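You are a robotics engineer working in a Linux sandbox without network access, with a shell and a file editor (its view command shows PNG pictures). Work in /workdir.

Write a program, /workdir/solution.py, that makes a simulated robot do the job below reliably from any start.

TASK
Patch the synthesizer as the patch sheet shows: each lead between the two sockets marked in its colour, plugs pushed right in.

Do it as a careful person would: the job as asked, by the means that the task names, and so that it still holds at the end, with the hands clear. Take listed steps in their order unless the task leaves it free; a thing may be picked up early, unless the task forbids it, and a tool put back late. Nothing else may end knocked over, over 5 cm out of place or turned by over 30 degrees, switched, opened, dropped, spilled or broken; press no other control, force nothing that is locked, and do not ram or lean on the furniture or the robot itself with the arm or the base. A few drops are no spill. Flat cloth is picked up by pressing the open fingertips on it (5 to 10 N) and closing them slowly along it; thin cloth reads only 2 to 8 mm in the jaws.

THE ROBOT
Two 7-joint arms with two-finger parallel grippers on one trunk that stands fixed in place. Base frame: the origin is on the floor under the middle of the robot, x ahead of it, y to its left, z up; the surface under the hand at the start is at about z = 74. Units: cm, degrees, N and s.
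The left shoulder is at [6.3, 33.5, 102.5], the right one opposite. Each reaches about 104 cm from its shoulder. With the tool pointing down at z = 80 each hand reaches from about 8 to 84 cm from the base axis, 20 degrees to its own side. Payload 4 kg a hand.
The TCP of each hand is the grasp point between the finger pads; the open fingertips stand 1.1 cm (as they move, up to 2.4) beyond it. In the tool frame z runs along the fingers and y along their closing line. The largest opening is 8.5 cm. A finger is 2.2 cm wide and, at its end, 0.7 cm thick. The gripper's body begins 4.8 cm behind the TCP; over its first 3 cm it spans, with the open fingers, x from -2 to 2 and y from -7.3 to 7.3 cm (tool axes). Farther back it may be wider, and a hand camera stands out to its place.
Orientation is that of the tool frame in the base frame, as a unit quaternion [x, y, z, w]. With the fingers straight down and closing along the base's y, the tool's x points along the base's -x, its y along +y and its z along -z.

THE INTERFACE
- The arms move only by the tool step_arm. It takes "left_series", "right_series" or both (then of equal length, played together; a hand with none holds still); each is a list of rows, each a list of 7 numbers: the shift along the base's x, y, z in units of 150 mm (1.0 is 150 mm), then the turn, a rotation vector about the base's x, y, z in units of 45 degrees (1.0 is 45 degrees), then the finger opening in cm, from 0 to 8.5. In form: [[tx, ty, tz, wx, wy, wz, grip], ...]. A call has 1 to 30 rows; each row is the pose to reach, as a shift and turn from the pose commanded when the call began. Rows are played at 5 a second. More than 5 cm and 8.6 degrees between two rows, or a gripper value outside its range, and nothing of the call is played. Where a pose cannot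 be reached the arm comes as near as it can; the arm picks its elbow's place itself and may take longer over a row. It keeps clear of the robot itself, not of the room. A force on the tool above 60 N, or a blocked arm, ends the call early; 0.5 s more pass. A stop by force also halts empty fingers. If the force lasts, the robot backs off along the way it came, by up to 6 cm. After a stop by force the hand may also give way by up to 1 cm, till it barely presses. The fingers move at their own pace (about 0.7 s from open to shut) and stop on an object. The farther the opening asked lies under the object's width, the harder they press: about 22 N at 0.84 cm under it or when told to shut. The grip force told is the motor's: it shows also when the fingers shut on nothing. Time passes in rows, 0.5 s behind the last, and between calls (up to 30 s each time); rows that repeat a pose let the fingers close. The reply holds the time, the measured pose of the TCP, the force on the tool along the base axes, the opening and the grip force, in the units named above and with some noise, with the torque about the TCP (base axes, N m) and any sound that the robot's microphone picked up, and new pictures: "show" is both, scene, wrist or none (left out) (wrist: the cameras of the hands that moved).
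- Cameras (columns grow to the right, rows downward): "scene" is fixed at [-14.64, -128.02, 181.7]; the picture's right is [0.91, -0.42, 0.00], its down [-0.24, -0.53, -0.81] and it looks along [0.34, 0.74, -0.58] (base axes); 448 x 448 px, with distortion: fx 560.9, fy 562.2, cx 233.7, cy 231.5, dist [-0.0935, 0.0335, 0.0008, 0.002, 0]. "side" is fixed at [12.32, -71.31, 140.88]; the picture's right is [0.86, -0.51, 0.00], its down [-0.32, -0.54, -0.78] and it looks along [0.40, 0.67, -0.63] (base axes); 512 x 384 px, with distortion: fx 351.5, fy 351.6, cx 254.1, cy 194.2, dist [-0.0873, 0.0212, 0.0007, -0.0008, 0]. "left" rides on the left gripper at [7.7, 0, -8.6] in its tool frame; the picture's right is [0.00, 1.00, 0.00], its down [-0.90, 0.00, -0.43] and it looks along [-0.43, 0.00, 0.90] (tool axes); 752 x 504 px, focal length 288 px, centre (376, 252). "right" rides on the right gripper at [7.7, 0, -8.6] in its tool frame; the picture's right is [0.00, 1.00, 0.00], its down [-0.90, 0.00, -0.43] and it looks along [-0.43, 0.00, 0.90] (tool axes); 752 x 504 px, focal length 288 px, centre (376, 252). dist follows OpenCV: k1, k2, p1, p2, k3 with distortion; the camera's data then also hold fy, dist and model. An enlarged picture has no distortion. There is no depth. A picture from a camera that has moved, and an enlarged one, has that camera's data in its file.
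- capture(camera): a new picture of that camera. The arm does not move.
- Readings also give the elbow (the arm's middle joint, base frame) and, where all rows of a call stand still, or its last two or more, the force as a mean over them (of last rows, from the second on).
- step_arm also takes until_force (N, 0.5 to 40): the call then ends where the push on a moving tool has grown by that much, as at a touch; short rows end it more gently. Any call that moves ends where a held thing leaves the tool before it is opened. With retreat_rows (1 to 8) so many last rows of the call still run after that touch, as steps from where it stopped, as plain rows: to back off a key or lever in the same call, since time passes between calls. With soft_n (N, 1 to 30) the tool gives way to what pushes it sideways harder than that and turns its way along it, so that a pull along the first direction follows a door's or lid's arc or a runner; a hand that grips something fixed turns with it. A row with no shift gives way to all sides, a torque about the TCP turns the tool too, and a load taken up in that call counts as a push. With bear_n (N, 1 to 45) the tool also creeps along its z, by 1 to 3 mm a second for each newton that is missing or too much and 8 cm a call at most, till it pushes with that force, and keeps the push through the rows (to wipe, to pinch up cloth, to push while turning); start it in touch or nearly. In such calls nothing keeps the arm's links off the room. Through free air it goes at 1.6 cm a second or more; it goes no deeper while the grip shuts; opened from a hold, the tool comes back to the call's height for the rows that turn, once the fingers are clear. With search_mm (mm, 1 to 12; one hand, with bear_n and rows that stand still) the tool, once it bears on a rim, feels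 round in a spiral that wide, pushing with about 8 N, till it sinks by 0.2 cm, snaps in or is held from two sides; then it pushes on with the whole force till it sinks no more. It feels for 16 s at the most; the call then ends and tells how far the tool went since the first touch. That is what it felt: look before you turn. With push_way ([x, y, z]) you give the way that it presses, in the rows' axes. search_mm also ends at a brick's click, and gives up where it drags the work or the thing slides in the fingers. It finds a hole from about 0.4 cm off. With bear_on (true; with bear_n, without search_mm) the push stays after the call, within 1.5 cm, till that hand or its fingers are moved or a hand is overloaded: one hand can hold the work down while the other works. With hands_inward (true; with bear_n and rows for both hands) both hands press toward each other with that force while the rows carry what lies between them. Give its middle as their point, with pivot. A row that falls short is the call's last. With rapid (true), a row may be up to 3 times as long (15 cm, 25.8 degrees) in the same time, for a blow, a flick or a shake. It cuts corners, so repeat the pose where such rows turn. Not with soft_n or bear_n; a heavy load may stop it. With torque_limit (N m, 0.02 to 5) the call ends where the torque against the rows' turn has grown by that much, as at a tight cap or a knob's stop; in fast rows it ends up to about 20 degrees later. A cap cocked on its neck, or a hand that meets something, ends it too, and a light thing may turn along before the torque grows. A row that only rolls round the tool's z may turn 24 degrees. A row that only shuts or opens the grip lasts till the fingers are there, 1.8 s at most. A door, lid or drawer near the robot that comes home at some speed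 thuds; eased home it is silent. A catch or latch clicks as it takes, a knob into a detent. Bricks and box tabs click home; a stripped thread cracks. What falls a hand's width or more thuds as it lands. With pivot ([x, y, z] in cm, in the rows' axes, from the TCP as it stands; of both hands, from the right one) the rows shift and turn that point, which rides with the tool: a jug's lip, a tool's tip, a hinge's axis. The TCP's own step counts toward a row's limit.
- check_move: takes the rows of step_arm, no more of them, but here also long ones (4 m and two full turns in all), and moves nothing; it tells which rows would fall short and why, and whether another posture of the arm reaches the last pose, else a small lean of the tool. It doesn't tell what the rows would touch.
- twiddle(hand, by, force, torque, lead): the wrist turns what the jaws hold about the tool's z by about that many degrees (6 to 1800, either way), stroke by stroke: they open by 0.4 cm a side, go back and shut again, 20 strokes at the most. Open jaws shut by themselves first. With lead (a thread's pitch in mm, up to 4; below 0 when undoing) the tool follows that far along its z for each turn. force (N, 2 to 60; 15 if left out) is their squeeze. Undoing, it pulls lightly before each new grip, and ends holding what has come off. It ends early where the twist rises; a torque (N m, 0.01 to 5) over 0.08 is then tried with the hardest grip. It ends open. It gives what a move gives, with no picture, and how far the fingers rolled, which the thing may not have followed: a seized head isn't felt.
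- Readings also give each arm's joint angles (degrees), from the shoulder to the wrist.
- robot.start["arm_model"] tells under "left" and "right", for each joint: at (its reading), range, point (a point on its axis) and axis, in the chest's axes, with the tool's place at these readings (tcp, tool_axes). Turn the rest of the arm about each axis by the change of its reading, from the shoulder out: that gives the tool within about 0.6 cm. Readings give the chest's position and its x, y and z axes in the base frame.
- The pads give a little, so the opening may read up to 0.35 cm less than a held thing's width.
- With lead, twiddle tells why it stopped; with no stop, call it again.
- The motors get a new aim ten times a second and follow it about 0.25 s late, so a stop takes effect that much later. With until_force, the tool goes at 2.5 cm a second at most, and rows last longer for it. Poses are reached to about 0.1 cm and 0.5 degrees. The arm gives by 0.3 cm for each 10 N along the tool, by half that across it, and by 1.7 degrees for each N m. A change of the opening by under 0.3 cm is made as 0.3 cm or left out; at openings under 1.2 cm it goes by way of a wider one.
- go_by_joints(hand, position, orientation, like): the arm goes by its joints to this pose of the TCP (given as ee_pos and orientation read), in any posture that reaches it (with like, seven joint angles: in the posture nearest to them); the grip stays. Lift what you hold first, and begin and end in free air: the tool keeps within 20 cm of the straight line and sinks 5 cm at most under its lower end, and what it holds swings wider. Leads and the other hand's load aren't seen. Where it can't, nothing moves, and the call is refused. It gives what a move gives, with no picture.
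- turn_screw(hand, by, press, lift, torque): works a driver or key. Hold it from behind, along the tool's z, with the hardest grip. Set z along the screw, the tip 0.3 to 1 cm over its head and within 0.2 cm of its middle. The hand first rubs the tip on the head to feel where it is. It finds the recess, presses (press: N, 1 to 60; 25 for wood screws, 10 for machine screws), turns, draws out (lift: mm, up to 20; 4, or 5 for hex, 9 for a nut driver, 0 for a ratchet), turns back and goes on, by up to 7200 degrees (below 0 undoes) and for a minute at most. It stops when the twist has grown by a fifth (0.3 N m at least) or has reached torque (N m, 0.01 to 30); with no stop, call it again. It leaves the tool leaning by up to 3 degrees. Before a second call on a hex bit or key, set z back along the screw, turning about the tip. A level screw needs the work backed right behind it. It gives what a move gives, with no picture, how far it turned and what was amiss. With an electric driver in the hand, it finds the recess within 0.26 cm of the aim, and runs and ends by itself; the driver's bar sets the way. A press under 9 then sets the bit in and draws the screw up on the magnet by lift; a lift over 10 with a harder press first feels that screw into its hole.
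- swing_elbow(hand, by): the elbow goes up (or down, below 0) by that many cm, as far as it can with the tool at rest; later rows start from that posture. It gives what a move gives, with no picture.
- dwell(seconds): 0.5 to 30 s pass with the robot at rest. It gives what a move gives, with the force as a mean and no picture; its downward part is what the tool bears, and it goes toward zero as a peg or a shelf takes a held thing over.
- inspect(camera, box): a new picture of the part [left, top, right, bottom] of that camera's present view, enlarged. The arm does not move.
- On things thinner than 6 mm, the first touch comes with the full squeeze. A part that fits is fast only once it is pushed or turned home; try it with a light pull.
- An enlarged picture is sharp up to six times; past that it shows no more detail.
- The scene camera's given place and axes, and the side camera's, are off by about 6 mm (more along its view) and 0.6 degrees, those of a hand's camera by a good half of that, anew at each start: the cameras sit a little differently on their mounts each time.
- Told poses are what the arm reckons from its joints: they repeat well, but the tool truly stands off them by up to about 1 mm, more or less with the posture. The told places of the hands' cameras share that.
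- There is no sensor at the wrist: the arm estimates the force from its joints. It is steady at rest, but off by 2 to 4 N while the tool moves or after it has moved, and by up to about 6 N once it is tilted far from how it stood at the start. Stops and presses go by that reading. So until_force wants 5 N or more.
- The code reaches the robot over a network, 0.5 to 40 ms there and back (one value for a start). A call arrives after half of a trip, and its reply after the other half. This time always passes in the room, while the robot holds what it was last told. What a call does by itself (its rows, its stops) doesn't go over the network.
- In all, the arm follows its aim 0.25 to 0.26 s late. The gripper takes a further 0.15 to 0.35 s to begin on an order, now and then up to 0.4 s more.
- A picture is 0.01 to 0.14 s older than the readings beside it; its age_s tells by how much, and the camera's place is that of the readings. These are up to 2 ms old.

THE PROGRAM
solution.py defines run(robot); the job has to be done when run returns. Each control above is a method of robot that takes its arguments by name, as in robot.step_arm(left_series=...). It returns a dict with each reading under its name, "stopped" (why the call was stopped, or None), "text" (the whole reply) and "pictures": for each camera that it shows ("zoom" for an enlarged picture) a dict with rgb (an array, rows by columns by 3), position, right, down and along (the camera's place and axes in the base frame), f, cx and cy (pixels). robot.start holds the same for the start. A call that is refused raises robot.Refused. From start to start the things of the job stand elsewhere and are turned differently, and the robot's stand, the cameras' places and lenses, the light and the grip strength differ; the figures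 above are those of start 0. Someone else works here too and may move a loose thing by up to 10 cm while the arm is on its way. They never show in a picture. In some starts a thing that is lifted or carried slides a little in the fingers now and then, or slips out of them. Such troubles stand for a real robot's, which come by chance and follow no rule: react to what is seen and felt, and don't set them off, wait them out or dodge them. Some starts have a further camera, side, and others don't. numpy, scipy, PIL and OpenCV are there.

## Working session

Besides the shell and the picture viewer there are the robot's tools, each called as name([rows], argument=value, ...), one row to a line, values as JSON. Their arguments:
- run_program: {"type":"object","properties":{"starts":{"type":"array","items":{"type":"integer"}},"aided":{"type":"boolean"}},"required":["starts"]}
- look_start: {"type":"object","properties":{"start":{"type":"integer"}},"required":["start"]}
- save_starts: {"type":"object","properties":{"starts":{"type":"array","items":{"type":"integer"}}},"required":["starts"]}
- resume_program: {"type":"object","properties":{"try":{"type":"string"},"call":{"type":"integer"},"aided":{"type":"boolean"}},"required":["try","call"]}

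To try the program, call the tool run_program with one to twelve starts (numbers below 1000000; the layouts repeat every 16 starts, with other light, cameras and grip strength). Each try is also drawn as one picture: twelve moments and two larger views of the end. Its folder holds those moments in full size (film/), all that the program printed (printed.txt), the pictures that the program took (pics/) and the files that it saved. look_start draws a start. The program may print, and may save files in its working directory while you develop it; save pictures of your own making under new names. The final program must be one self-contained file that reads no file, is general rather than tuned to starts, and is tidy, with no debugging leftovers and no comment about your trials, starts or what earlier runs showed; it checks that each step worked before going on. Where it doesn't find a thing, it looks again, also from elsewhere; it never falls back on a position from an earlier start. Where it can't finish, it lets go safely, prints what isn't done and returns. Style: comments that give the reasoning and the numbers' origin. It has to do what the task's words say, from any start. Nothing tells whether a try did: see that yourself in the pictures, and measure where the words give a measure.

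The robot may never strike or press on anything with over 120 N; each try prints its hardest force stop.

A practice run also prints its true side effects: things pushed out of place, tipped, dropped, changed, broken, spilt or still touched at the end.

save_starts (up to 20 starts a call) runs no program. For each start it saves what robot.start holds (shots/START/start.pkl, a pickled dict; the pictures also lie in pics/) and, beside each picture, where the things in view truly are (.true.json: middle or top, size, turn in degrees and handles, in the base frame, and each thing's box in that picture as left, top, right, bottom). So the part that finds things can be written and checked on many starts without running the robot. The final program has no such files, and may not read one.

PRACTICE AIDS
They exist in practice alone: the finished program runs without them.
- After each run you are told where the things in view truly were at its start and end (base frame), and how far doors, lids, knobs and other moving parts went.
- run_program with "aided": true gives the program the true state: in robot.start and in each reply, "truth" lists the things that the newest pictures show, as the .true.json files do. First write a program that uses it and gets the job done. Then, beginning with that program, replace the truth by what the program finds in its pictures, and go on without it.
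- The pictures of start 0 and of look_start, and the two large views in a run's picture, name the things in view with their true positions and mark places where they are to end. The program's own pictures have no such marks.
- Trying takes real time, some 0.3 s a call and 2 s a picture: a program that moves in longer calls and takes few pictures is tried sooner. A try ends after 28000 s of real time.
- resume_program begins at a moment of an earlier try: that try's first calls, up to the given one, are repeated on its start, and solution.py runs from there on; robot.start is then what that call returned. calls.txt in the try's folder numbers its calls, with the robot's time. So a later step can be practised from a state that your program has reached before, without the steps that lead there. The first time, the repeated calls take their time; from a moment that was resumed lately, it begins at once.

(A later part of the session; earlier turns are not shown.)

View /workdir/tmp/v.png

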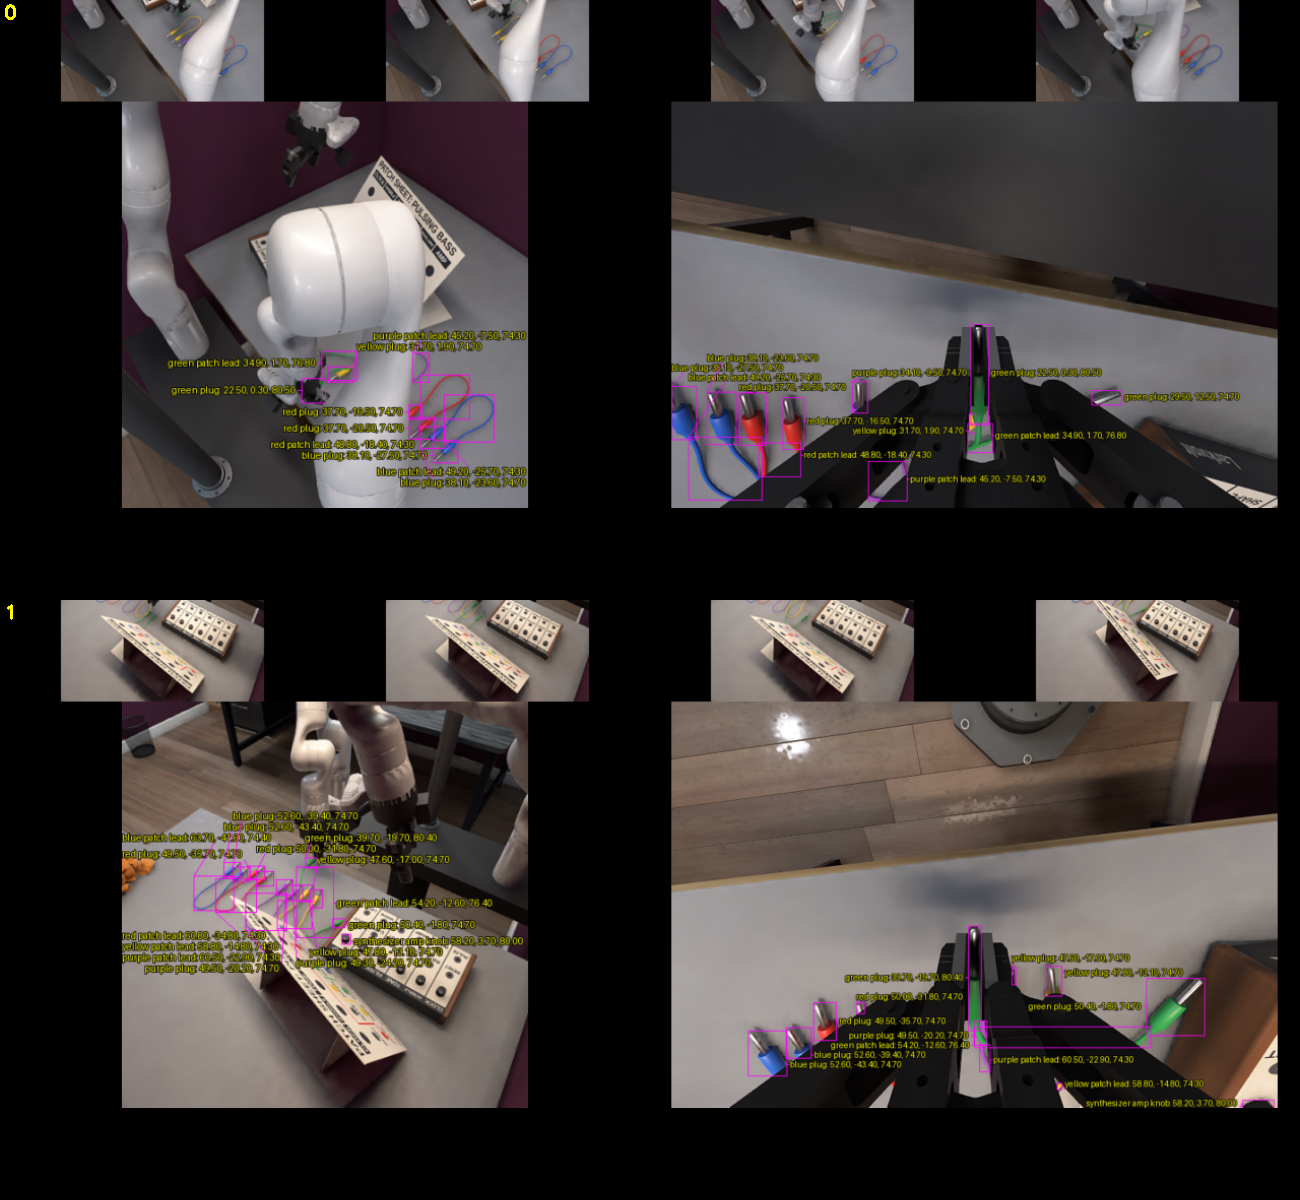

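```bash
cd /workdir/dev; ls -la; wc -l p*.py hooks.py; cat build.sh; cat hooks.py
```

```text
total 312
drwxr-xr-x 2 agent agent  4096 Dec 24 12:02 .
drwxr-xr-x 9 agent agent  4096 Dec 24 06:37 ..
-rw-r--r-- 1 agent agent   156 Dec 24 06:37 build.sh
-rw-r--r-- 1 agent agent   675 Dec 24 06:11 e1.py
-rw-r--r-- 1 agent agent  1683 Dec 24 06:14 e2.py
-rw-r--r-- 1 agent agent  1587 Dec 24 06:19 e3.py
-rw-r--r-- 1 agent agent   972 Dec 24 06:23 e4.py
-rw-r--r-- 1 agent agent  3026 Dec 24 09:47 hooks.py
-rw-r--r-- 1 agent agent  2308 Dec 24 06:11 lib0.py
-rw-r--r-- 1 agent agent   652 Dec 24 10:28 lq.py
-rw-r--r-- 1 agent agent 27330 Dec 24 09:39 old2_p6.py
-rw-r--r-- 1 agent agent  8765 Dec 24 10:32 old3_p5.py
-rw-r--r-- 1 agent agent 30403 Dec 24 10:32 old3_p6.py
-rw-r--r-- 1 agent agent  7684 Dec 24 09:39 old_p2.py
-rw-r--r-- 1 agent agent 10889 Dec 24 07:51 old_p6.py
-rw-r--r-- 1 agent agent   529 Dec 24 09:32 ov.py
-rw-r--r-- 1 agent agent  5302 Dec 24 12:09 p1_geom.py
-rw-r--r-- 1 agent agent  8140 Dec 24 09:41 p2_panel.py
-rw-r--r-- 1 agent agent 11703 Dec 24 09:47 p3_plug.py
-rw-r--r-- 1 agent agent  4359 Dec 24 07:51 p4_sheet.py
-rw-r--r-- 1 agent agent 10298 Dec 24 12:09 p5_hand.py
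-rw-r--r-- 1 agent agent 34355 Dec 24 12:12 p6_task.py
-rw-r--r-- 1 agent agent   199 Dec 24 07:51 sm.sh
-rw-r--r-- 1 agent agent   489 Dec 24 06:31 t2.py
-rw-r--r-- 1 agent agent  2141 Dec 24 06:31 t3.py
-rw-r--r-- 1 agent agent   271 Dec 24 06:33 t4.py
-rw-r--r-- 1 agent agent   767 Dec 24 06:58 t5.py
-rw-r--r-- 1 agent agent   766 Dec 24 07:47 t6.py
-rw-r--r-- 1 agent agent  1778 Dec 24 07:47 t7.py
-rw-r--r-- 1 agent agent  1393 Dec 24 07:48 t8.py
-rw-r--r-- 1 agent agent   607 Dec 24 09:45 t9.py
-rw-r--r-- 1 agent agent   976 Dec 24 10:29 t_aim.py
-rw-r--r-- 1 agent agent  1569 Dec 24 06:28 t_col.py
-rw-r--r-- 1 agent agent   386 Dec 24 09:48 t_loc.py
-rw-r--r-- 1 agent agent   842 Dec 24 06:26 t_panel.py
-rw-r--r-- 1 agent agent   945 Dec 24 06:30 t_plug.py
-rw-r--r-- 1 agent agent   621 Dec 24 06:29 t_prof.py
-rw-r--r-- 1 agent agent  1332 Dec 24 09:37 t_ring.py
-rw-r--r-- 1 agent agent  1557 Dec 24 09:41 t_track.py
-rw-r--r-- 1 agent agent  1680 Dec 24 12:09 tl.py
-rw-r--r-- 1 agent agent  3531 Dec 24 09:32 ut.py
-rw-r--r-- 1 agent agent   440 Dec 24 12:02 x0.py
-rw-r--r-- 1 agent agent   730 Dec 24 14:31 x1.py
-rw-r--r-- 1 agent agent   291 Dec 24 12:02 xs.sh
-rw-r--r-- 1 agent agent   430 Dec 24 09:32 zz.py
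  139 p1_geom.py
  166 p2_panel.py
  244 p3_plug.py
   94 p4_sheet.py
  228 p5_hand.py
  712 p6_task.py
   40 hooks.py
 1623 total
cd /workdir/dev; cat p1_geom.py p2_panel.py p3_plug.py p4_sheet.py p5_hand.py hooks.py p6_task.py $1 > ../solution.py; python3 -m py_compile ../solution.py

# ======== development hooks (not part of the final program) ========
import time as _time, pickle as _pickle, inspect as _inspect
np.set_printoptions(precision=2, suppress=True, linewidth=200)
_log=open('log.txt','w'); _n=[0]; _truth={}; _rig=[None]
def LOG(*a):
    print(*a,file=_log,flush=True)
_call=Rig.call
def _where():
    return '>'.join(f.function for f in _inspect.stack()[2:7][::-1] if f.function not in('call','play','_logged','<module>','<listcomp>','_run_code','run','move','_run_module_as_main','_run_module_code','run_path','patch_lead','go'))
def _logged(self,control,**kw):
    _rig[0]=self
    r=_call(self,control,**kw); _n[0]+=1
    for t in r.get('truth') or []:
        pass
    if 'truth' in r and r.get('pictures'): _truth['now']=r['truth']
    if control in('capture','inspect'):
        LOG(f'#{_n[0]} PIC {kw.get("camera")} {_where()}')
    elif 'left_ee_pos' in r:
        h=kw.get('hand') or ('left' if 'left_series' in kw else 'right')
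        extra=r['text'].split('\n'); extra=[l for l in extra if not l.startswith(('left_','right_','chest','time_s')) and 'joints allow' not in l and not l.startswith('stops so far')]
        R=Rotation.from_quat(r[h+'_orientation']).as_matrix(); yw=bearing(R[:,1])-90
        LOG(f'#{_n[0]} t={r["time_s"]:.0f} {control[:5]} {h[0]} {_where()} p={np.array(r[h+"_ee_pos"])} y={wrap(yw):.0f} l={np.degrees(np.arctan2(R[:,2]@heading(yw),-R[2,2])):.0f} F={r[h+"_ft_force"]} w={r[h+"_gripper_width"]} g={r[h+"_grip_force"]} q={" ".join("%.0f"%a for a in r[h+"_joint angles"])}',' | '.join(extra).replace('the force on the tool changed by as much as was asked; the commanded pose now lies on the row\'s line, as far along as the tool got','force').replace('; the commanded pose is now the measured one',''))
    return r
Rig.call=_logged
def TRUTH(colour,plug=None):
    for t in _truth.get('now',[]):
        if t['name'].endswith((colour or '')+' plug'):
            if plug is None: LOG('   true',t['centre'],t.get('yaw'),t.get('tilt'))
            elif np.linalg.norm(plug.at(3.7)-t['centre'])<2: LOG('   true',t['centre'],t.get('yaw'),t.get('tilt'),'err',plug.at(3.7)-t['centre'],'est tilt %.1f bearing %.0f'%(angle_between(plug.axis,-UP),bearing(plug.axis)))
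def SNAP(P,half=70,cam='side'):
    rb=_rig[0].robot
    if cam not in rb.start['pictures']: cam='scene'
    pic=rb.start['pictures'][cam]; v=View(pic); u=v.project(P); H,W=pic['rgb'].shape[:2]
    u=np.clip(u,[half*1.3,half],[W-half*1.3,H-half])
    _rig[0].call('inspect',camera=cam,box=[int(u[0]-half*1.3),int(u[1]-half),int(u[0]+half*1.3),int(u[1]+half)])
def RECORD(kind,views,colour,plug):
    ts=[t for t in _truth.get('now',[]) if t['name']==colour+' plug' and np.linalg.norm(plug.at(3.7)-t['centre'])<2]
    hand=_rig[0].readings
    _pickle.dump(dict(kind=kind,views=[dict(v.picture,position=v.position,right=v.axes[:,0],down=v.axes[:,1],along=v.axes[:,2]) for v in views],colour=colour,tip=plug.tip,axis=plug.axis,truth=ts[0] if ts else None),open('rec_%03d_%s.pkl'%(_n[0],kind),'wb'))
```

```bash
cd /workdir/dev; cat p1_geom.py p5_hand.py
```

```text
import collections
import itertools

import cv2
import numpy as np
from scipy import ndimage
from scipy.optimize import least_squares
from scipy.spatial.transform import Rotation

# ---------------------------------------------------------------------------
# Sizes (cm), measured on rectified close-ups of the things themselves
# ---------------------------------------------------------------------------
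TABLE_Z = 74.0              # from the task; only the first guess
PANEL_HEIGHT = 5.2          # the panel above the table
COLUMNS, COLUMN_PITCH, ROW_PITCH = 6, 5.3, 5.2
SOCKETS = [(c, r) for r in (0, 1) for c in range(COLUMNS)]   # row 0 is in front
RING_RADIUS = 0.94          # the dark ring printed round each socket
KNOB_ROW, KNOB_HEIGHT = 10.8, 1.8   # the knobs: behind the front row, above the panel
CASE = (-4.0, 30.5, -3.9, 15.9)     # left, right, front, back, from socket (0, 0)

# A plug, along its axis from the tip: steel pin, coloured barrel, tapered tail.
PIN_END, BARREL_END, PLUG_END = 3.0, 6.2, 7.4
PIN_RADIUS, BARREL_RADIUS, CABLE_RADIUS = 0.31, 0.7, 0.2
CABLE_LENGTH = 29.0

FINGERTIP = 2.4             # nearly shut fingertips beyond the TCP (from the task)
CAMERA_PLACE = np.array([7.7, 0.0, -8.6])   # in the tool frame (from the task)

HAND_LENGTH = 31.0          # wrist joint to TCP (from the arm model)
# Shoulder to wrist: links of 42.1 and 31.4 give 24.3 to 73.5 between the elbow's stops.
WRIST_REACH = (26.0, 71.0)

UP = np.array([0.0, 0.0, 1.0])


class Trouble(Exception):
    """A step did not work; the caller looks again and retries."""


class Stuck(Exception):
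    """Any further move could do harm, so the job ends here."""


# ---------------------------------------------------------------------------
# Geometry
# ---------------------------------------------------------------------------
def unit(v):
    v = np.asarray(v, float)
    return v / np.linalg.norm(v)


def heading(degrees):
    return np.array([np.cos(np.radians(degrees)), np.sin(np.radians(degrees)), 0.0])


def bearing(v):
    return float(np.degrees(np.arctan2(v[1], v[0])))


def wrap(degrees, lowest=-180.0):
    return (degrees - lowest) % 360.0 + lowest


def turn(axis, degrees):
    return Rotation.from_rotvec(unit(axis) * np.radians(degrees)).as_matrix()


def angle_between(a, b):
    return float(np.degrees(np.arccos(np.clip(unit(a) @ unit(b), -1, 1))))


def attitude(yaw, lean=0.0):
    """Tool axes. Upright at yaw 0 the camera is on the robot's side; a
    positive lean tips the hand over toward its camera."""
    return turn(UP, yaw) @ turn([0, 1, 0], -lean) @ np.diag([-1.0, 1.0, -1.0])


class View:
    """A picture with its pinhole camera. `mount` is the camera's seating
    error: a shift (cm) and a turn (radians) in the camera's own axes."""

    def __init__(self, picture, mount=np.zeros(6)):
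        self.picture = picture
        self.rgb = picture["rgb"]
        self.f = picture["f"]
        self.centre = np.array([picture["cx"], picture["cy"]], float)
        told = np.column_stack([picture["right"], picture["down"], picture["along"]])
        self.position = np.asarray(picture["position"], float) + told @ mount[:3]
        self.axes = told @ Rotation.from_rotvec(mount[3:]).as_matrix()

    def project(self, points):
        local = (np.asarray(points, float) - self.position) @ self.axes
        # Points behind the camera are thrown far outside the picture.
        return self.centre + self.f * local[..., :2] / np.maximum(local[..., 2:], 1e-2)

    def ray(self, pixel):
        flat = (np.asarray(pixel, float) - self.centre) / self.f
        return np.concatenate([flat, np.ones_like(flat[..., :1])], -1) @ self.axes.T

    def on_level(self, pixel, z):
        ray = self.ray(pixel)
        return self.position + ray * (z - self.position[2]) / ray[..., 2:]

    def shows(self, points, margin=0):
        pixel = self.project(points)
        size = np.array(self.rgb.shape[1::-1])
        return np.all((pixel >= margin) & (pixel <= size - 1 - margin), -1)

    def sample(self, image, points, outside=0):
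        """The values of `image` at a two-dimensional array of points."""
        pixel = np.clip(self.project(points), -1e4, 1e4).astype(np.float32)
        return cv2.remap(image, pixel[..., 0], pixel[..., 1], cv2.INTER_LINEAR,
                         borderMode=cv2.BORDER_CONSTANT, borderValue=outside)

    def grey(self):
        return self.rgb.astype(np.float32).mean(2)


def lattice(origin, across, along, xs, ys):
    """Points origin + x * across + y * along, one row for each y."""
    return origin + xs[None, :, None] * across + ys[:, None, None] * along


def disc(radius):
    size = 2 * int(round(radius)) + 1
    return cv2.getStructuringElement(cv2.MORPH_ELLIPSE, (size, size))


def peak(score):
    """Column and row of the highest value, refined by a parabola, and the value."""
    row, column = np.unravel_index(np.argmax(score), score.shape)
    place = np.array([column, row], float)
    for k, (line, i) in enumerate(((score[row], column), (score[:, column], row))):
        if 0 < i < len(line) - 1:
            bend = line[i - 1] - 2 * line[i] + line[i + 1]
            if bend < 0:
                place[k] += 0.5 * (line[i - 1] - line[i + 1]) / bend
    return place, float(score[row, column])


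# ---------------------------------------------------------------------------
# The hands
# ---------------------------------------------------------------------------
class Rig:
    """The robot with its newest readings."""

    def __init__(self, robot):
        self.robot = robot
        self.readings = robot.start
        self.sounds = ""        # what the microphone picked up in the last move

    def call(self, control, **arguments):
        try:
            reply = getattr(self.robot, control)(**arguments)
        except self.robot.Refused as refusal:
            raise Trouble(f"{control} was refused: {refusal}") from refusal
        if "left_ee_pos" in reply:
            self.readings = reply
            self.sounds += " ".join(line for line in reply["text"].splitlines() if "heard" in line)
        return reply

    def heard(self, sound):
        return sound in self.sounds

    def play(self, rows, **options):
        series = {f"{hand.name}_series": np.array(own, float).tolist()
                  for hand, own in rows.items()}
        reply = self.call("step_arm", **series, **options)
        for hand in rows:
            hand.last_yaw = hand.yaw
        return reply

    def move(self, goals, pace=3.0, touch=None):
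        """Take one hand or both straight to their poses, at `pace` cm a row at
        most. With `touch` (N) a contact may end the move; then False is returned.
        A hand that falls short gets one more try."""
        self.sounds = ""
        for _ in range(2):
            outcome = self.glide(goals, pace, touch)
            if outcome != "short":
                return outcome == "there"
        raise Trouble("a hand fell short of its pose")

    def glide(self, goals, pace, touch):
        """One try of a move, which ends "there", "touched" or "short"."""
        ways = {hand: (hand.pose(), goal - hand.pose()) for hand, goal in goals.items()}
        # Rows may be 8.6 degrees apart. The ends are eased to keep a hanging
        # plug from swinging, which makes the middle 1.5 times as fast.
        count = 1 + int(1.5 * max(max(np.linalg.norm(way[:3]) / pace, np.linalg.norm(way[3:]) / 7.5)
                                  for _, way in ways.values()))
        share = np.arange(1, count + 1) / count
        options = {"until_force": touch} if touch else {}
        # 22 rows turn by less than half a turn, so the rotation vectors do not flip.
        for part in np.array_split(share ** 2 * (3 - 2 * share), -(-count // 22)):
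            reply = self.play({hand: hand.rows_to(start + np.outer(part, way))
                               for hand, (start, way) in ways.items()}, **options)
            if reply["stopped"]:
                if touch and "force" in reply["stopped"]:
                    return "touched"
                raise Trouble(f"a move was stopped: {reply['stopped']}")
            for hand, (start, way) in ways.items():
                if np.linalg.norm(way[:3]) > 7 or np.linalg.norm(way[3:]) > 20:
                    hand.mind_elbow()
            for hand, (start, way) in ways.items():
                gap = hand.pose() - start - part[-1] * way
                # Under a push the arm gives by some 0.4 cm for each 10 N.
                if np.linalg.norm(gap[:3]) > 1.0 + (touch or 0) / 20 or abs(gap[3:]).max() > 4:
                    LOG('  short', hand.name, (start + way).round(1), gap.round(1))
                    return "short"
        return "there"


def finger_drop(lean):
    """How far the shut fingertips' lower corner lies below the TCP."""
    return FINGERTIP * np.cos(np.radians(lean)) + 1.1 * np.sin(np.radians(abs(lean)))


class Hand:
    """One hand with its camera. The closing line always stays level, so a pose
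    is a position, a yaw and a lean. The yaw is counted on through full turns,
    because the wrist has a stop."""

    def __init__(self, rig, name):
        self.rig, self.name = rig, name
        self.mount = np.zeros(6)
        self.held = None        # the plug in its fingers, in the tool frame
        self.grip = min(8.5, self.reading("gripper_width"))
        self.shoulder = np.array([6.3, 33.5 if name == "left" else -33.5, 102.5])
        last_joint = self.reading("joint angles")[6]
        self.last_yaw = (bearing(self.position - self.shoulder) + 180
                         + (-last_joint if name == "left" else last_joint))

    def reading(self, what):
        return self.rig.readings[f"{self.name}_{what}"]

    @property
    def position(self):
        return np.array(self.reading("ee_pos"), float)

    @property
    def axes(self):
        return Rotation.from_quat(self.reading("orientation")).as_matrix()

    @property
    def yaw(self):
        return wrap(bearing(self.axes[:, 1]) - 90, self.last_yaw - 180)

    @property
    def lean(self):
        return float(np.degrees(np.arctan2(self.axes[:, 2] @ heading(self.yaw), -self.axes[2, 2])))

    @property
    def opening(self):
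        return self.reading("gripper_width")

    @property
    def plug(self):
        return self.held.out_of(self.position, self.axes)

    @property
    def lowest(self):
        """The height of the fingertips, or of the held plug's tip if that is lower."""
        fingers = self.position[2] - finger_drop(self.lean)
        return fingers if self.held is None else min(fingers, self.plug.tip[2])

    def hold(self, plug, gripped_at):
        """The pads have centred the plug and laid it flat between them."""
        seen = plug.into(self.position, self.axes)
        axis = unit(seen.axis * (1, 0, 1))
        self.held = Plug(seen.at(gripped_at) * (1, 0, 1) + gripped_at * axis, axis)

    def within_reach(self, pose):
        """The pose, drawn toward or away from the shoulder as far as the elbow needs."""
        arm = pose[:3] - HAND_LENGTH * attitude(*pose[3:])[:, 2] - self.shoulder
        length = np.linalg.norm(arm)
        return pose + np.append(arm * (np.clip(length, *WRIST_REACH) / length - 1), (0, 0))

    def reaches(self, pose):
        return np.allclose(self.within_reach(pose), pose)

    def wound(self, yaw, position):
        """`yaw` counted so that the wrist can take it at `position`. Its stop
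        lies where the camera stands between the hand and the shoulder."""
        return wrap(yaw, bearing(np.asarray(position) - self.shoulder))

    def pose(self, position=None, yaw=None, lean=None):
        """Five numbers; what is left out stays as it is."""
        return np.array([*(self.position if position is None else position),
                         self.yaw if yaw is None else yaw, self.lean if lean is None else lean])

    def rows_to(self, poses):
        here, axes = self.position, self.axes
        turns = [Rotation.from_matrix(attitude(*pose[3:]) @ axes.T) for pose in poses]
        return [[*(pose[:3] - here) / 15, *rotation.as_rotvec(degrees=True) / 45, self.grip]
                for pose, rotation in zip(poses, turns)]

    def move(self, position=None, yaw=None, lean=None, **options):
        return self.rig.move({self: self.pose(position, yaw, lean)}, **options)

    def go(self, pose, **options):
        return self.rig.move({self: pose}, **options)

    def travel(self, position, yaw, lean=0.0):
        """A move in free air, as near to the place as the arm reaches. Long turns
        are made upright, because a hand that leans away from the shoulder runs
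        into the stop of joint 6."""
        yaw = self.wound(yaw, position)
        poses = [self.pose(position, yaw, lean)]
        if abs(yaw - self.yaw) > 100:
            poses = [self.pose(lean=0), self.pose(position, yaw, 0)] + poses
        for pose in poses:
            pose = self.within_reach(pose)
            if abs(pose - self.pose()).max() > 0.5:
                self.go(pose)

    def shift(self, by, **options):
        return self.move(self.position + by, **options)

    def set_grip(self, opening):
        """Five resting rows cover the gripper's delay and its travel."""
        self.grip = opening
        self.rest(5)
        return self.opening

    def let_go(self):
        """Opening to 2.5 cm frees a barrel without touching its neighbours."""
        self.held = None
        self.set_grip(2.5)

    def rest(self, count, **options):
        return self.rig.play({self: [[0, 0, 0, 0, 0, 0, self.grip]] * count}, **options)

    def mind_elbow(self):
        """Over many moves the elbow drifts sideways, until a joint meets its stop.
        Right above the line from shoulder to wrist it is far from all stops.
        While the wrist is nearly straight a swing would flip it, so it waits."""
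        wrist = self.position - HAND_LENGTH * self.axes[:, 2]
        sideways = unit(np.cross(UP, wrist - self.shoulder))
        drift = abs((self.reading("elbow") - self.shoulder) @ sideways)
        if drift > 6 and abs(self.reading("joint angles")[5]) > 30:
            self.rig.call("swing_elbow", hand=self.name, by=20)

    def aim(self, point, yaw, lean, distance):
        """Look at a point from a distance. It comes to lie 12 degrees off the
        tool's axis, in the part of the picture that the fingers leave free."""
        slope = np.radians(lean + 12)
        camera = point + distance * (np.cos(slope) * UP - np.sin(slope) * heading(yaw))
        self.travel(camera - attitude(yaw, lean) @ CAMERA_PLACE, yaw, lean)
        return self.look()

    def look(self):
        return View(self.rig.call("capture", camera=self.name)["pictures"][self.name], self.mount)

    def look_closely(self, point, radius):
        """An enlarged picture of `radius` cm round a point."""
        camera = self.position + self.axes @ CAMERA_PLACE
        # The camera's axes and lens in the tool frame, from the task.
        right, down, along = ((point - camera) @ self.axes) @ np.array(
            [[0, -0.9, -0.43], [1, 0, 0], [0, -0.43, 0.9]])
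        along = max(along, 1.0)
        half = np.clip(288 * radius / along, 42, 250)
        u = np.clip(376 + 288 * right / along, 1.3 * half, 752 - 1.3 * half)
        v = np.clip(252 + 288 * down / along, half, 504 - half)
        box = [int(u - 1.3 * half), int(v - half), int(u + 1.3 * half), int(v + half)]
        return View(self.rig.call("inspect", camera=self.name, box=box)["pictures"]["zoom"],
                    self.mount)
```

```bash
cd /workdir/dev; sed -n 1,370p p6_task.py
```

```text
# ---------------------------------------------------------------------------
# The job
# ---------------------------------------------------------------------------
# Where the pads take a plug (cm from its tip). On the pin the 2.2 cm wide finger
# stays clear of the barrel. On the barrel the fingertips end 0.5 cm behind its
# face, so that they stay off the panel when the plug is right in.
GRIP_ON_PIN, GRIP_ON_BARREL = 1.35, 5.3
PAD = 1.2               # a point well within the pads, along the tool from the TCP
SLANT = 20.0            # the barrel crosses the left tool's axis, so the cable passes the palm
GIVING = (90.0, 45.0)   # the right hand's yaw and lean that turn the tail up toward the left hand
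HANGING = 34.5          # from the held plug's tail down to the free plug's tip
STEP_TRIES, LEAD_TRIES, ROUNDS = 3, 12, 3


class Job:
    """What is known of the table, and the steps that patch a lead."""

    def __init__(self, robot):
        self.rig = Rig(robot)
        self.left, self.right = Hand(self.rig, "left"), Hand(self.rig, "right")
        self.table = TABLE_Z
        self.panel = self.sheet = None
        self.patch = {}         # colour: its two sockets, in the order of plugging
        self.plugs = {}         # socket: the colour of the plug that is in it
        self.raised = []        # the sockets whose plugs did not look right in
        self.free_spot = None   # where the lead in hand was taken from
        self.retry = 0          # how often the present step has failed

    def choice(self, *options):
        """The first option at first, and another each time that the step has failed."""
        return options[self.retry % len(options)]

    # ----- Looking round -----------------------------------------------------
    def survey(self):
        left, right = self.left, self.right
        for hand in (right, left):
            hand.travel(np.append(hand.position[:2], self.table + 38), hand.yaw)
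        right.travel(np.array([44, -35, self.table + 38]), right.yaw)
        self.locate_panel()
        self.read_patch()
        self.touch_panel()
        self.panel = self.calibrate(left, [(45, -10, 32), (90, 25, 28), (180, 0, 24),
                                           (215, 10, 28)], doubt=[3, 3, 0.05, 3])
        self.park_left()
        self.calibrate(right, [(100, 30, 32), (140, 20, 25), (110, 35, 23)], doubt=[0.1] * 4)

    def locate_panel(self):
        """It may stand anywhere in view, facing the robot more or less."""
        z = self.table + PANEL_HEIGHT
        for x, y in np.roll([(42, 22), (48, 8), (45, 36), (42, -5)], -self.retry, 0):
            self.left.travel(np.array([x, y, self.table + 39]), 0)
            view = self.left.look()
            self.panel = find_panel(view, z, Panel([x - 2, y + 8, z], 0), 32, np.arange(-60, 61, 4), {})
            if self.panel and len(find_rings(view, self.panel)) >= 8:
                return
        raise Trouble("the synthesizer was not found")

    def read_patch(self):
        for back, right, lean in ((9, 16, 35), (5, 10, 35), (6, 23, 30), (0, 15, 42)):
            place = self.panel.point(right, back, 29)
            self.left.travel(place, max(self.panel.yaw, bearing(place - self.left.shoulder) + 10), lean)
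            reading = read_sheet(self.left.look(), self.table, 45)
            if reading:
                self.sheet, patch = reading
                # Each lead gets its left plug first, so that its cable trails
                # behind the left hand, and the leads follow from left to right.
                pairs = {colour: sorted(pair) for colour, pair in patch.items()}
                self.patch = dict(sorted(pairs.items(), key=lambda item: (item[1][1][0], item[1][0])))
                LOG(self.patch)
                return
        raise Trouble("the patch sheet could not be read")

    def touch_panel(self):
        """Feel the panel's height with shut fingers, midway between four sockets."""
        left = self.left
        left.grip = 0
        left.travel(self.panel.point(3.5 * COLUMN_PITCH, ROW_PITCH / 2, 14), 150)
        left.shift(-9 * UP, touch=6)
        touched = not left.shift(-4 * UP, pace=0.15, touch=5)
        height = left.position[2] - FINGERTIP
        left.shift(6 * UP)
        left.grip = 8.5
        left.shift(8 * UP)
        LOG('  touch', height)
        if not touched or abs(height - self.panel.origin[2]) > 1.5:
            raise Trouble("the panel was not felt where it was seen")
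        self.panel.origin[2] = height
        self.table = height - PANEL_HEIGHT

    def calibrate(self, hand, attitudes, doubt):
        """Find how a hand's camera is seated; returns the panel as it sees it."""
        sightings = []
        for yaw, lean, distance in attitudes:
            view = hand.aim(self.panel.point(15, ROW_PITCH / 2), yaw, lean, distance)
            # Near the known place only: a cropped view might match a column off.
            _, panel = match_panel(view, self.panel.origin[2], self.panel.middle(), 2.5,
                                   self.panel.yaw + np.arange(-4, 4.1))
            rings = find_rings(view, panel, 0.9)
            if len(rings) >= 6:
                sightings.append((view.picture, rings))
        if len(sightings) < len(attitudes) - 1:
            raise Trouble(f"the {hand.name} camera saw too few sockets")
        mount, panel, misfit = calibrate(sightings, self.panel, doubt)
        LOG('  mount', hand.name, mount.round(5).tolist(), panel.origin, panel.yaw, misfit)
        if misfit > 1.0 or np.linalg.norm(mount[:3]) > 2.0:
            raise Trouble("the pictures of the panel disagree")
        hand.mount = mount
        return panel

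    def follow_panel(self):
        """The synthesizer is light: a cable or a person may have moved it, by
        10 cm at most. Returns how far its sockets have gone."""
        for hand in (self.left, self.right):
            panel = find_panel(hand.look(), self.panel.origin[2], self.panel, 12,
                               np.arange(-32, 33, 4), self.plugs)
            if panel is not None:
                break
        else:
            raise Trouble("the synthesizer's sockets were not seen")
        gone = max(np.linalg.norm(panel.socket(s) - self.panel.socket(s)) for s in SOCKETS)
        LOG('  panel', gone)
        if gone > 0.25:     # less is within one picture's error
            self.panel = panel
        return gone

    def station(self):
        """Where leads change hands: over the table beside the synthesizer, so
        that a lead that slips falls where it can be picked up again."""
        edge = min(self.panel.point(CASE[1], back)[1] for back in CASE[2:])
        return np.array([np.clip(self.panel.middle()[0] - 2, 40, 44), edge - 14, self.table + 38])

    def park_left(self):
        self.left.travel(self.panel.point(2, 3, 36), 110)

    def park_right(self):
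        self.right.travel(self.station() + (0, -16, -4), GIVING[0])

    # ----- Picking a lead up -------------------------------------------------
    def seek(self, colour):
        """The most accessible loose plug of a colour and the level it lies on."""
        right = self.right
        right.grip = 8.5
        middle = self.station() * (1, 1, 0) + self.table * UP
        looks = [(0, -12, 180), (-4, -30, 150), (2, 4, 130), (10, -14, 200), (0, 22, 130)]
        for x, y, yaw in np.roll(looks, -(self.retry // 2), 0):
            area = middle + (x, y, 0)
            view = right.aim(area, yaw, -5, 42)
            found = [(score - self.awkwardness(view, plug, level), plug, level)
                     for level in (self.table, self.panel.origin[2])
                     for score, plug in find_plugs(view, colour, level, area, 35)
                     if self.is_loose(view, plug, level)]
            LOG('  found', [(round(float(s), 2), p.tip, round(bearing(p.axis))) for s, p, _ in found])
            if found:
                return self.choice(*sorted(found, key=lambda entry: -entry[0]))[1:]
        raise Trouble("no loose plug was found")

    def is_loose(self, view, plug, level):
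        """Neither print on the sheet, nor in a socket, nor beside a knob."""
        pin = plug.at(GRIP_ON_PIN)
        if self.sheet.hides(view, plug.middle()) or self.pin_grip(plug, level) is None:
            return False
        if level == self.table:
            return self.panel.outside(pin) > 2
        return self.panel.outside(pin) < 0 and self.panel.local(pin)[1] < KNOB_ROW - 4

    def awkwardness(self, view, plug, level):
        """A penalty for cables under the fingers, a close case and a leaning grip."""
        footprint = lattice(plug.at(GRIP_ON_PIN), np.cross(UP, plug.axis), plug.axis,
                            np.linspace(-1.9, 1.9, 20), np.linspace(-1.3, 1.0, 12))
        clutter = sum(view.sample(mask, footprint).mean() for mask in colour_masks(view).values())
        return (4 * clutter + 0.1 * np.clip(8 - self.panel.outside(plug.tip), 0, 8)
                + 0.02 * abs(self.pin_grip(plug, level)[4]))

    def pin_grip(self, plug, level):
        """The right hand's pose astride a lying pin, camera on the tip's side.
        It leans only as far as the elbow needs; None if that does not help."""
        yaw = self.right.wound(bearing(-plug.axis), plug.tip)
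        for lean in (0, -4, 4, -8, 8, -12, 12, -16, 16, -20, 20):
            # The fingertips reach 0.55 cm past the pin's middle, 0.15 short of the table.
            place = plug.at(GRIP_ON_PIN) - (FINGERTIP - 0.55) * attitude(yaw, lean)[:, 2]
            place[2] = max(place[2], level + 0.1 + finger_drop(lean))
            pose = self.right.pose(place, yaw, lean)
            if self.right.reaches(pose):
                return pose
        return None

    def pick(self, colour):
        right = self.right
        self.park_left()
        plug, level = self.seek(colour)
        grip = self.pin_grip(plug, level)
        right.grip = 2.2
        right.move([*grip[:2], self.table + 30], grip[3], 0)
        views = []
        for side in (-5, 5):
            right.move(grip[:3] + 18 * UP + side * heading(grip[3] + 90), lean=grip[4])
            views.append(right.look_closely(plug.middle(), 6))
        plug, score = fit_plug(views, colour, plug, lying(level, 0.4, 0.15), gates=WIDE_GATES)
        LOG('  plug', plug.tip, plug.axis, score); TRUTH(colour, plug)
        grip = self.pin_grip(plug, level)
        if score < 0.4 or grip is None:
            raise Trouble("the plug was not seen again from close by")
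        grip[3] = wrap(grip[3], right.yaw - 180)
        right.go(grip + (0, 0, 6, 0, 0))
        right.go(grip + (0, 0, 2, 0, 0), touch=7)
        right.go(grip, pace=0.4, touch=6)
        if right.position[2] > grip[2] + 0.3:
            raise Trouble("the fingers came down on something")
        if abs(right.set_grip(0) - 2 * PIN_RADIUS) > 0.15:
            right.let_go()
            raise Trouble("the fingers did not shut on a pin")
        right.hold(plug, GRIP_ON_PIN)
        self.free_spot = plug.at(PLUG_END) * (1, 1, 0) + self.table * UP

    def lift(self, hand):
        """Straight up until the free plug hangs clear of all that stands below.
        A lead that snags stops the move."""
        clearance = 14 if self.panel.outside(hand.position) < 5 else 6
        height = self.table + HANGING + clearance
        if hand.position[2] < height - 2:
            top = np.array([np.clip(hand.position[0], 30, 48), hand.position[1], height])
            if not hand.move(top, lean=-10 if hand is self.left else 0, touch=9):
                raise Trouble("the lead is caught on something")

    # ----- From hand to hand -------------------------------------------------
    def barrel_grip(self, plug):
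        """The left hand's pose on the barrel of the plug in the right hand."""
        yaw = self.left.wound(self.right.yaw, plug.tip)
        tilt = np.degrees(np.arctan2(-plug.axis @ heading(yaw), -plug.axis[2]))
        # The two tools must stay 67 degrees apart, or the left camera meets the right hand.
        slant = min(SLANT, tilt + self.right.lean - 67)
        if slant < -4 or tilt > 100:
            raise Trouble("the plug has turned too far in the fingers")
        lean = slant - tilt
        return self.left.pose(plug.at(GRIP_ON_BARREL) - PAD * attitude(yaw, lean)[:, 2], yaw, lean)

    def sight_given(self, colour):
        """The plug in the right hand as the left camera sees it. Two views from
        either side fix its distance and slope, which one view leaves open."""
        left, right = self.left, self.right
        guess = right.plug
        pads = guess.at(GRIP_ON_PIN)
        lean = np.clip(SLANT - angle_between(guess.axis, -UP) + self.choice(0, -20, -10), -60, -22)
        axes = attitude(right.yaw, lean)
        left.grip = 4.0
        views = []
        for side in (-5, 5):
            left.travel(guess.at(GRIP_ON_BARREL) + axes @ (0, side, -10), right.yaw, lean)
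            views.append(left.look_closely(guess.middle(), 5))

        def pinched(plug):
            """The pin may have slid between the pads, but it still lies flat on them."""
            return np.append((plug.at(GRIP_ON_PIN) - pads) / 0.7, plug.axis @ right.axes[:, 1] / 0.05)

        best = (None, 0.0)
        for sag in (0, 20, -20, 45, 70):
            if best[1] < 0.75:
                start = guess.turned(pads, turn(right.axes[:, 1], sag))
                best = max(best, fit_plug(views, colour, start, pinched, gates=WIDE_GATES),
                           key=lambda fit: fit[1])
        if best[1] < 0.45:
            raise Trouble("the plug was not seen in the right hand")
        plug = best[0]; LOG('  handing', plug.tip - guess.tip, angle_between(plug.axis, guess.axis), best[1]); TRUTH(colour, plug)
        return best[0]

    def take_over(self, colour):
        left, right = self.left, self.right
        plug = self.sight_given(colour)
        right.hold(plug, GRIP_ON_PIN)
        grip = self.barrel_grip(plug)
        back = np.append(-attitude(*grip[3:])[:, 2], (0, 0))
        left.go(grip + 8 * back)
        left.go(grip + 3 * back)
        if not left.go(grip, pace=0.6, touch=8) or abs(left.set_grip(0) - 2 * BARREL_RADIUS) > 0.2:
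            left.set_grip(4.0)
            left.go(grip + 9 * back)
            raise Trouble("the left fingers missed the barrel")
        left.hold(plug, GRIP_ON_BARREL)
        right.let_go()
        right.shift(-7 * right.axes[:, 2])

    def hand_over_first(self, colour):
        self.lift(self.right)
        self.right.travel(self.station(), *GIVING)
        self.take_over(colour)

    def hand_over_second(self, colour):
        self.right.go(self.waiting_pose(self.patch[colour][0]))
        self.take_over(colour)
        self.park_right()

    def sight_hanging(self, colour, yaw):
        """Turn the left hand to a yaw and find the plug that hangs below it."""
        left, right = self.left, self.right
        # The cable leaves the fingers in a bow of 4.5 cm. Kinks shorten it.
        left.travel(self.station() + (-1, 5.5, 7) - 4.5 * heading(yaw), yaw, -25)
        middle = (left.plug.at(PLUG_END) + 4.5 * heading(yaw)
                  + (BARREL_MIDDLE - HANGING + self.choice(1, 7, 4)) * UP)
        before = middle - 13 * heading(GIVING[0])
        if right.lean < 60:     # the wrist stays high until the hand is nearly there
            right.move(before + 10 * UP, lean=60)
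        views = []
        for side in (-4, 4):
            right.move(before + (side, 0, 0), lean=90)
            views.append(right.look_closely(middle, 11))
        plug, score = find_hanging(views, colour, middle, 11)
        if score < 0.5 or plug.tip[2] < self.table + 9.5:
            raise Trouble("the free plug was not seen hanging")
        LOG('  hanging', plug.middle() - middle, round(angle_between(plug.axis, -UP)), round(bearing(plug.axis)), score); TRUTH(colour, plug)
        return plug

    def catch(self, colour):
        """Take the pin of the plug that hangs below the left hand, with the
        right hand lying level; its camera is then 10 cm lower."""
        left, right = self.left, self.right
        right.grip = 8.5
        right.travel(self.station() + (-3, -14, -6), *GIVING)
        self.lift(left)
        ahead, yaw = heading(GIVING[0]), 160
        for _ in range(3):
            plug = self.sight_hanging(colour, yaw)
            # The hand must be square to the pin, yet its wrist cannot sink below
            # its fingers. The pads set a plug straight that leans sideways.
            lean = 90 + np.degrees(np.arctan2(plug.axis @ ahead, -plug.axis[2]))
            sideways = abs(plug.axis @ right.axes[:, 1])
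            if lean < 102 and sideways < 0.45:
                break
            # The plug turns with the left hand, which reaches here from 50 to 215.
            turned = np.clip(wrap(yaw + bearing(-ahead) - bearing(plug.axis), -48), 50, 215)
            if abs(turned - yaw) < 15:
                break
            yaw = turned
        if not 15 < lean < 112 or sideways > 0.8:
            raise Trouble("the free plug hangs askew")
        lean = np.clip(lean, 30, 90)
        right.grip = 4.0 + 2 * sideways
        along = attitude(GIVING[0], lean)[:, 2]
        place = plug.at(GRIP_ON_PIN) - PAD * along
        right.move(place - 5 * along, lean=lean)
        right.move(place, pace=1)
        if abs(right.set_grip(0) - 2 * PIN_RADIUS) > 0.15:
            right.let_go()
            right.shift(-8 * along)
            raise Trouble("the fingers missed the hanging pin")
        right.hold(plug, GRIP_ON_PIN)
        # Both hands come to one height, which gives the cable slack.
        self.carry(self.station() * (1, 1, 0) + (0, 6, self.panel.origin[2]))

    # ----- Plugging in -------------------------------------------------------
    def carry(self, below):
        """Both hands, each with a plug, to 27 cm above a point at the panel's level."""
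        self.rig.move({self.left: self.left.pose(below + 27 * UP, 180, -5),
                       self.right: self.right.pose(self.beside(below) + 23 * UP, *GIVING)})

    @staticmethod
    def beside(point):
        """15 cm leave room between the hands and slack in the cable. Nearer
        to the trunk than 29 cm the right elbow could not fold enough."""
        return np.array([max(point[0] - 4, 29), point[1] - 15, point[2]])

    def waiting_pose(self, socket):
        return self.right.pose(self.beside(self.panel.socket(socket)) + 16 * UP, *GIVING)

    def upright(self, tip, yaw):
        """The left hand's pose that stands its plug upright with the tip at a point."""
        held = self.left.held
        lean = np.degrees(np.arctan2(held.axis[0], held.axis[2]))
        return self.left.pose(tip - attitude(yaw, lean) @ held.tip, yaw, lean)
```

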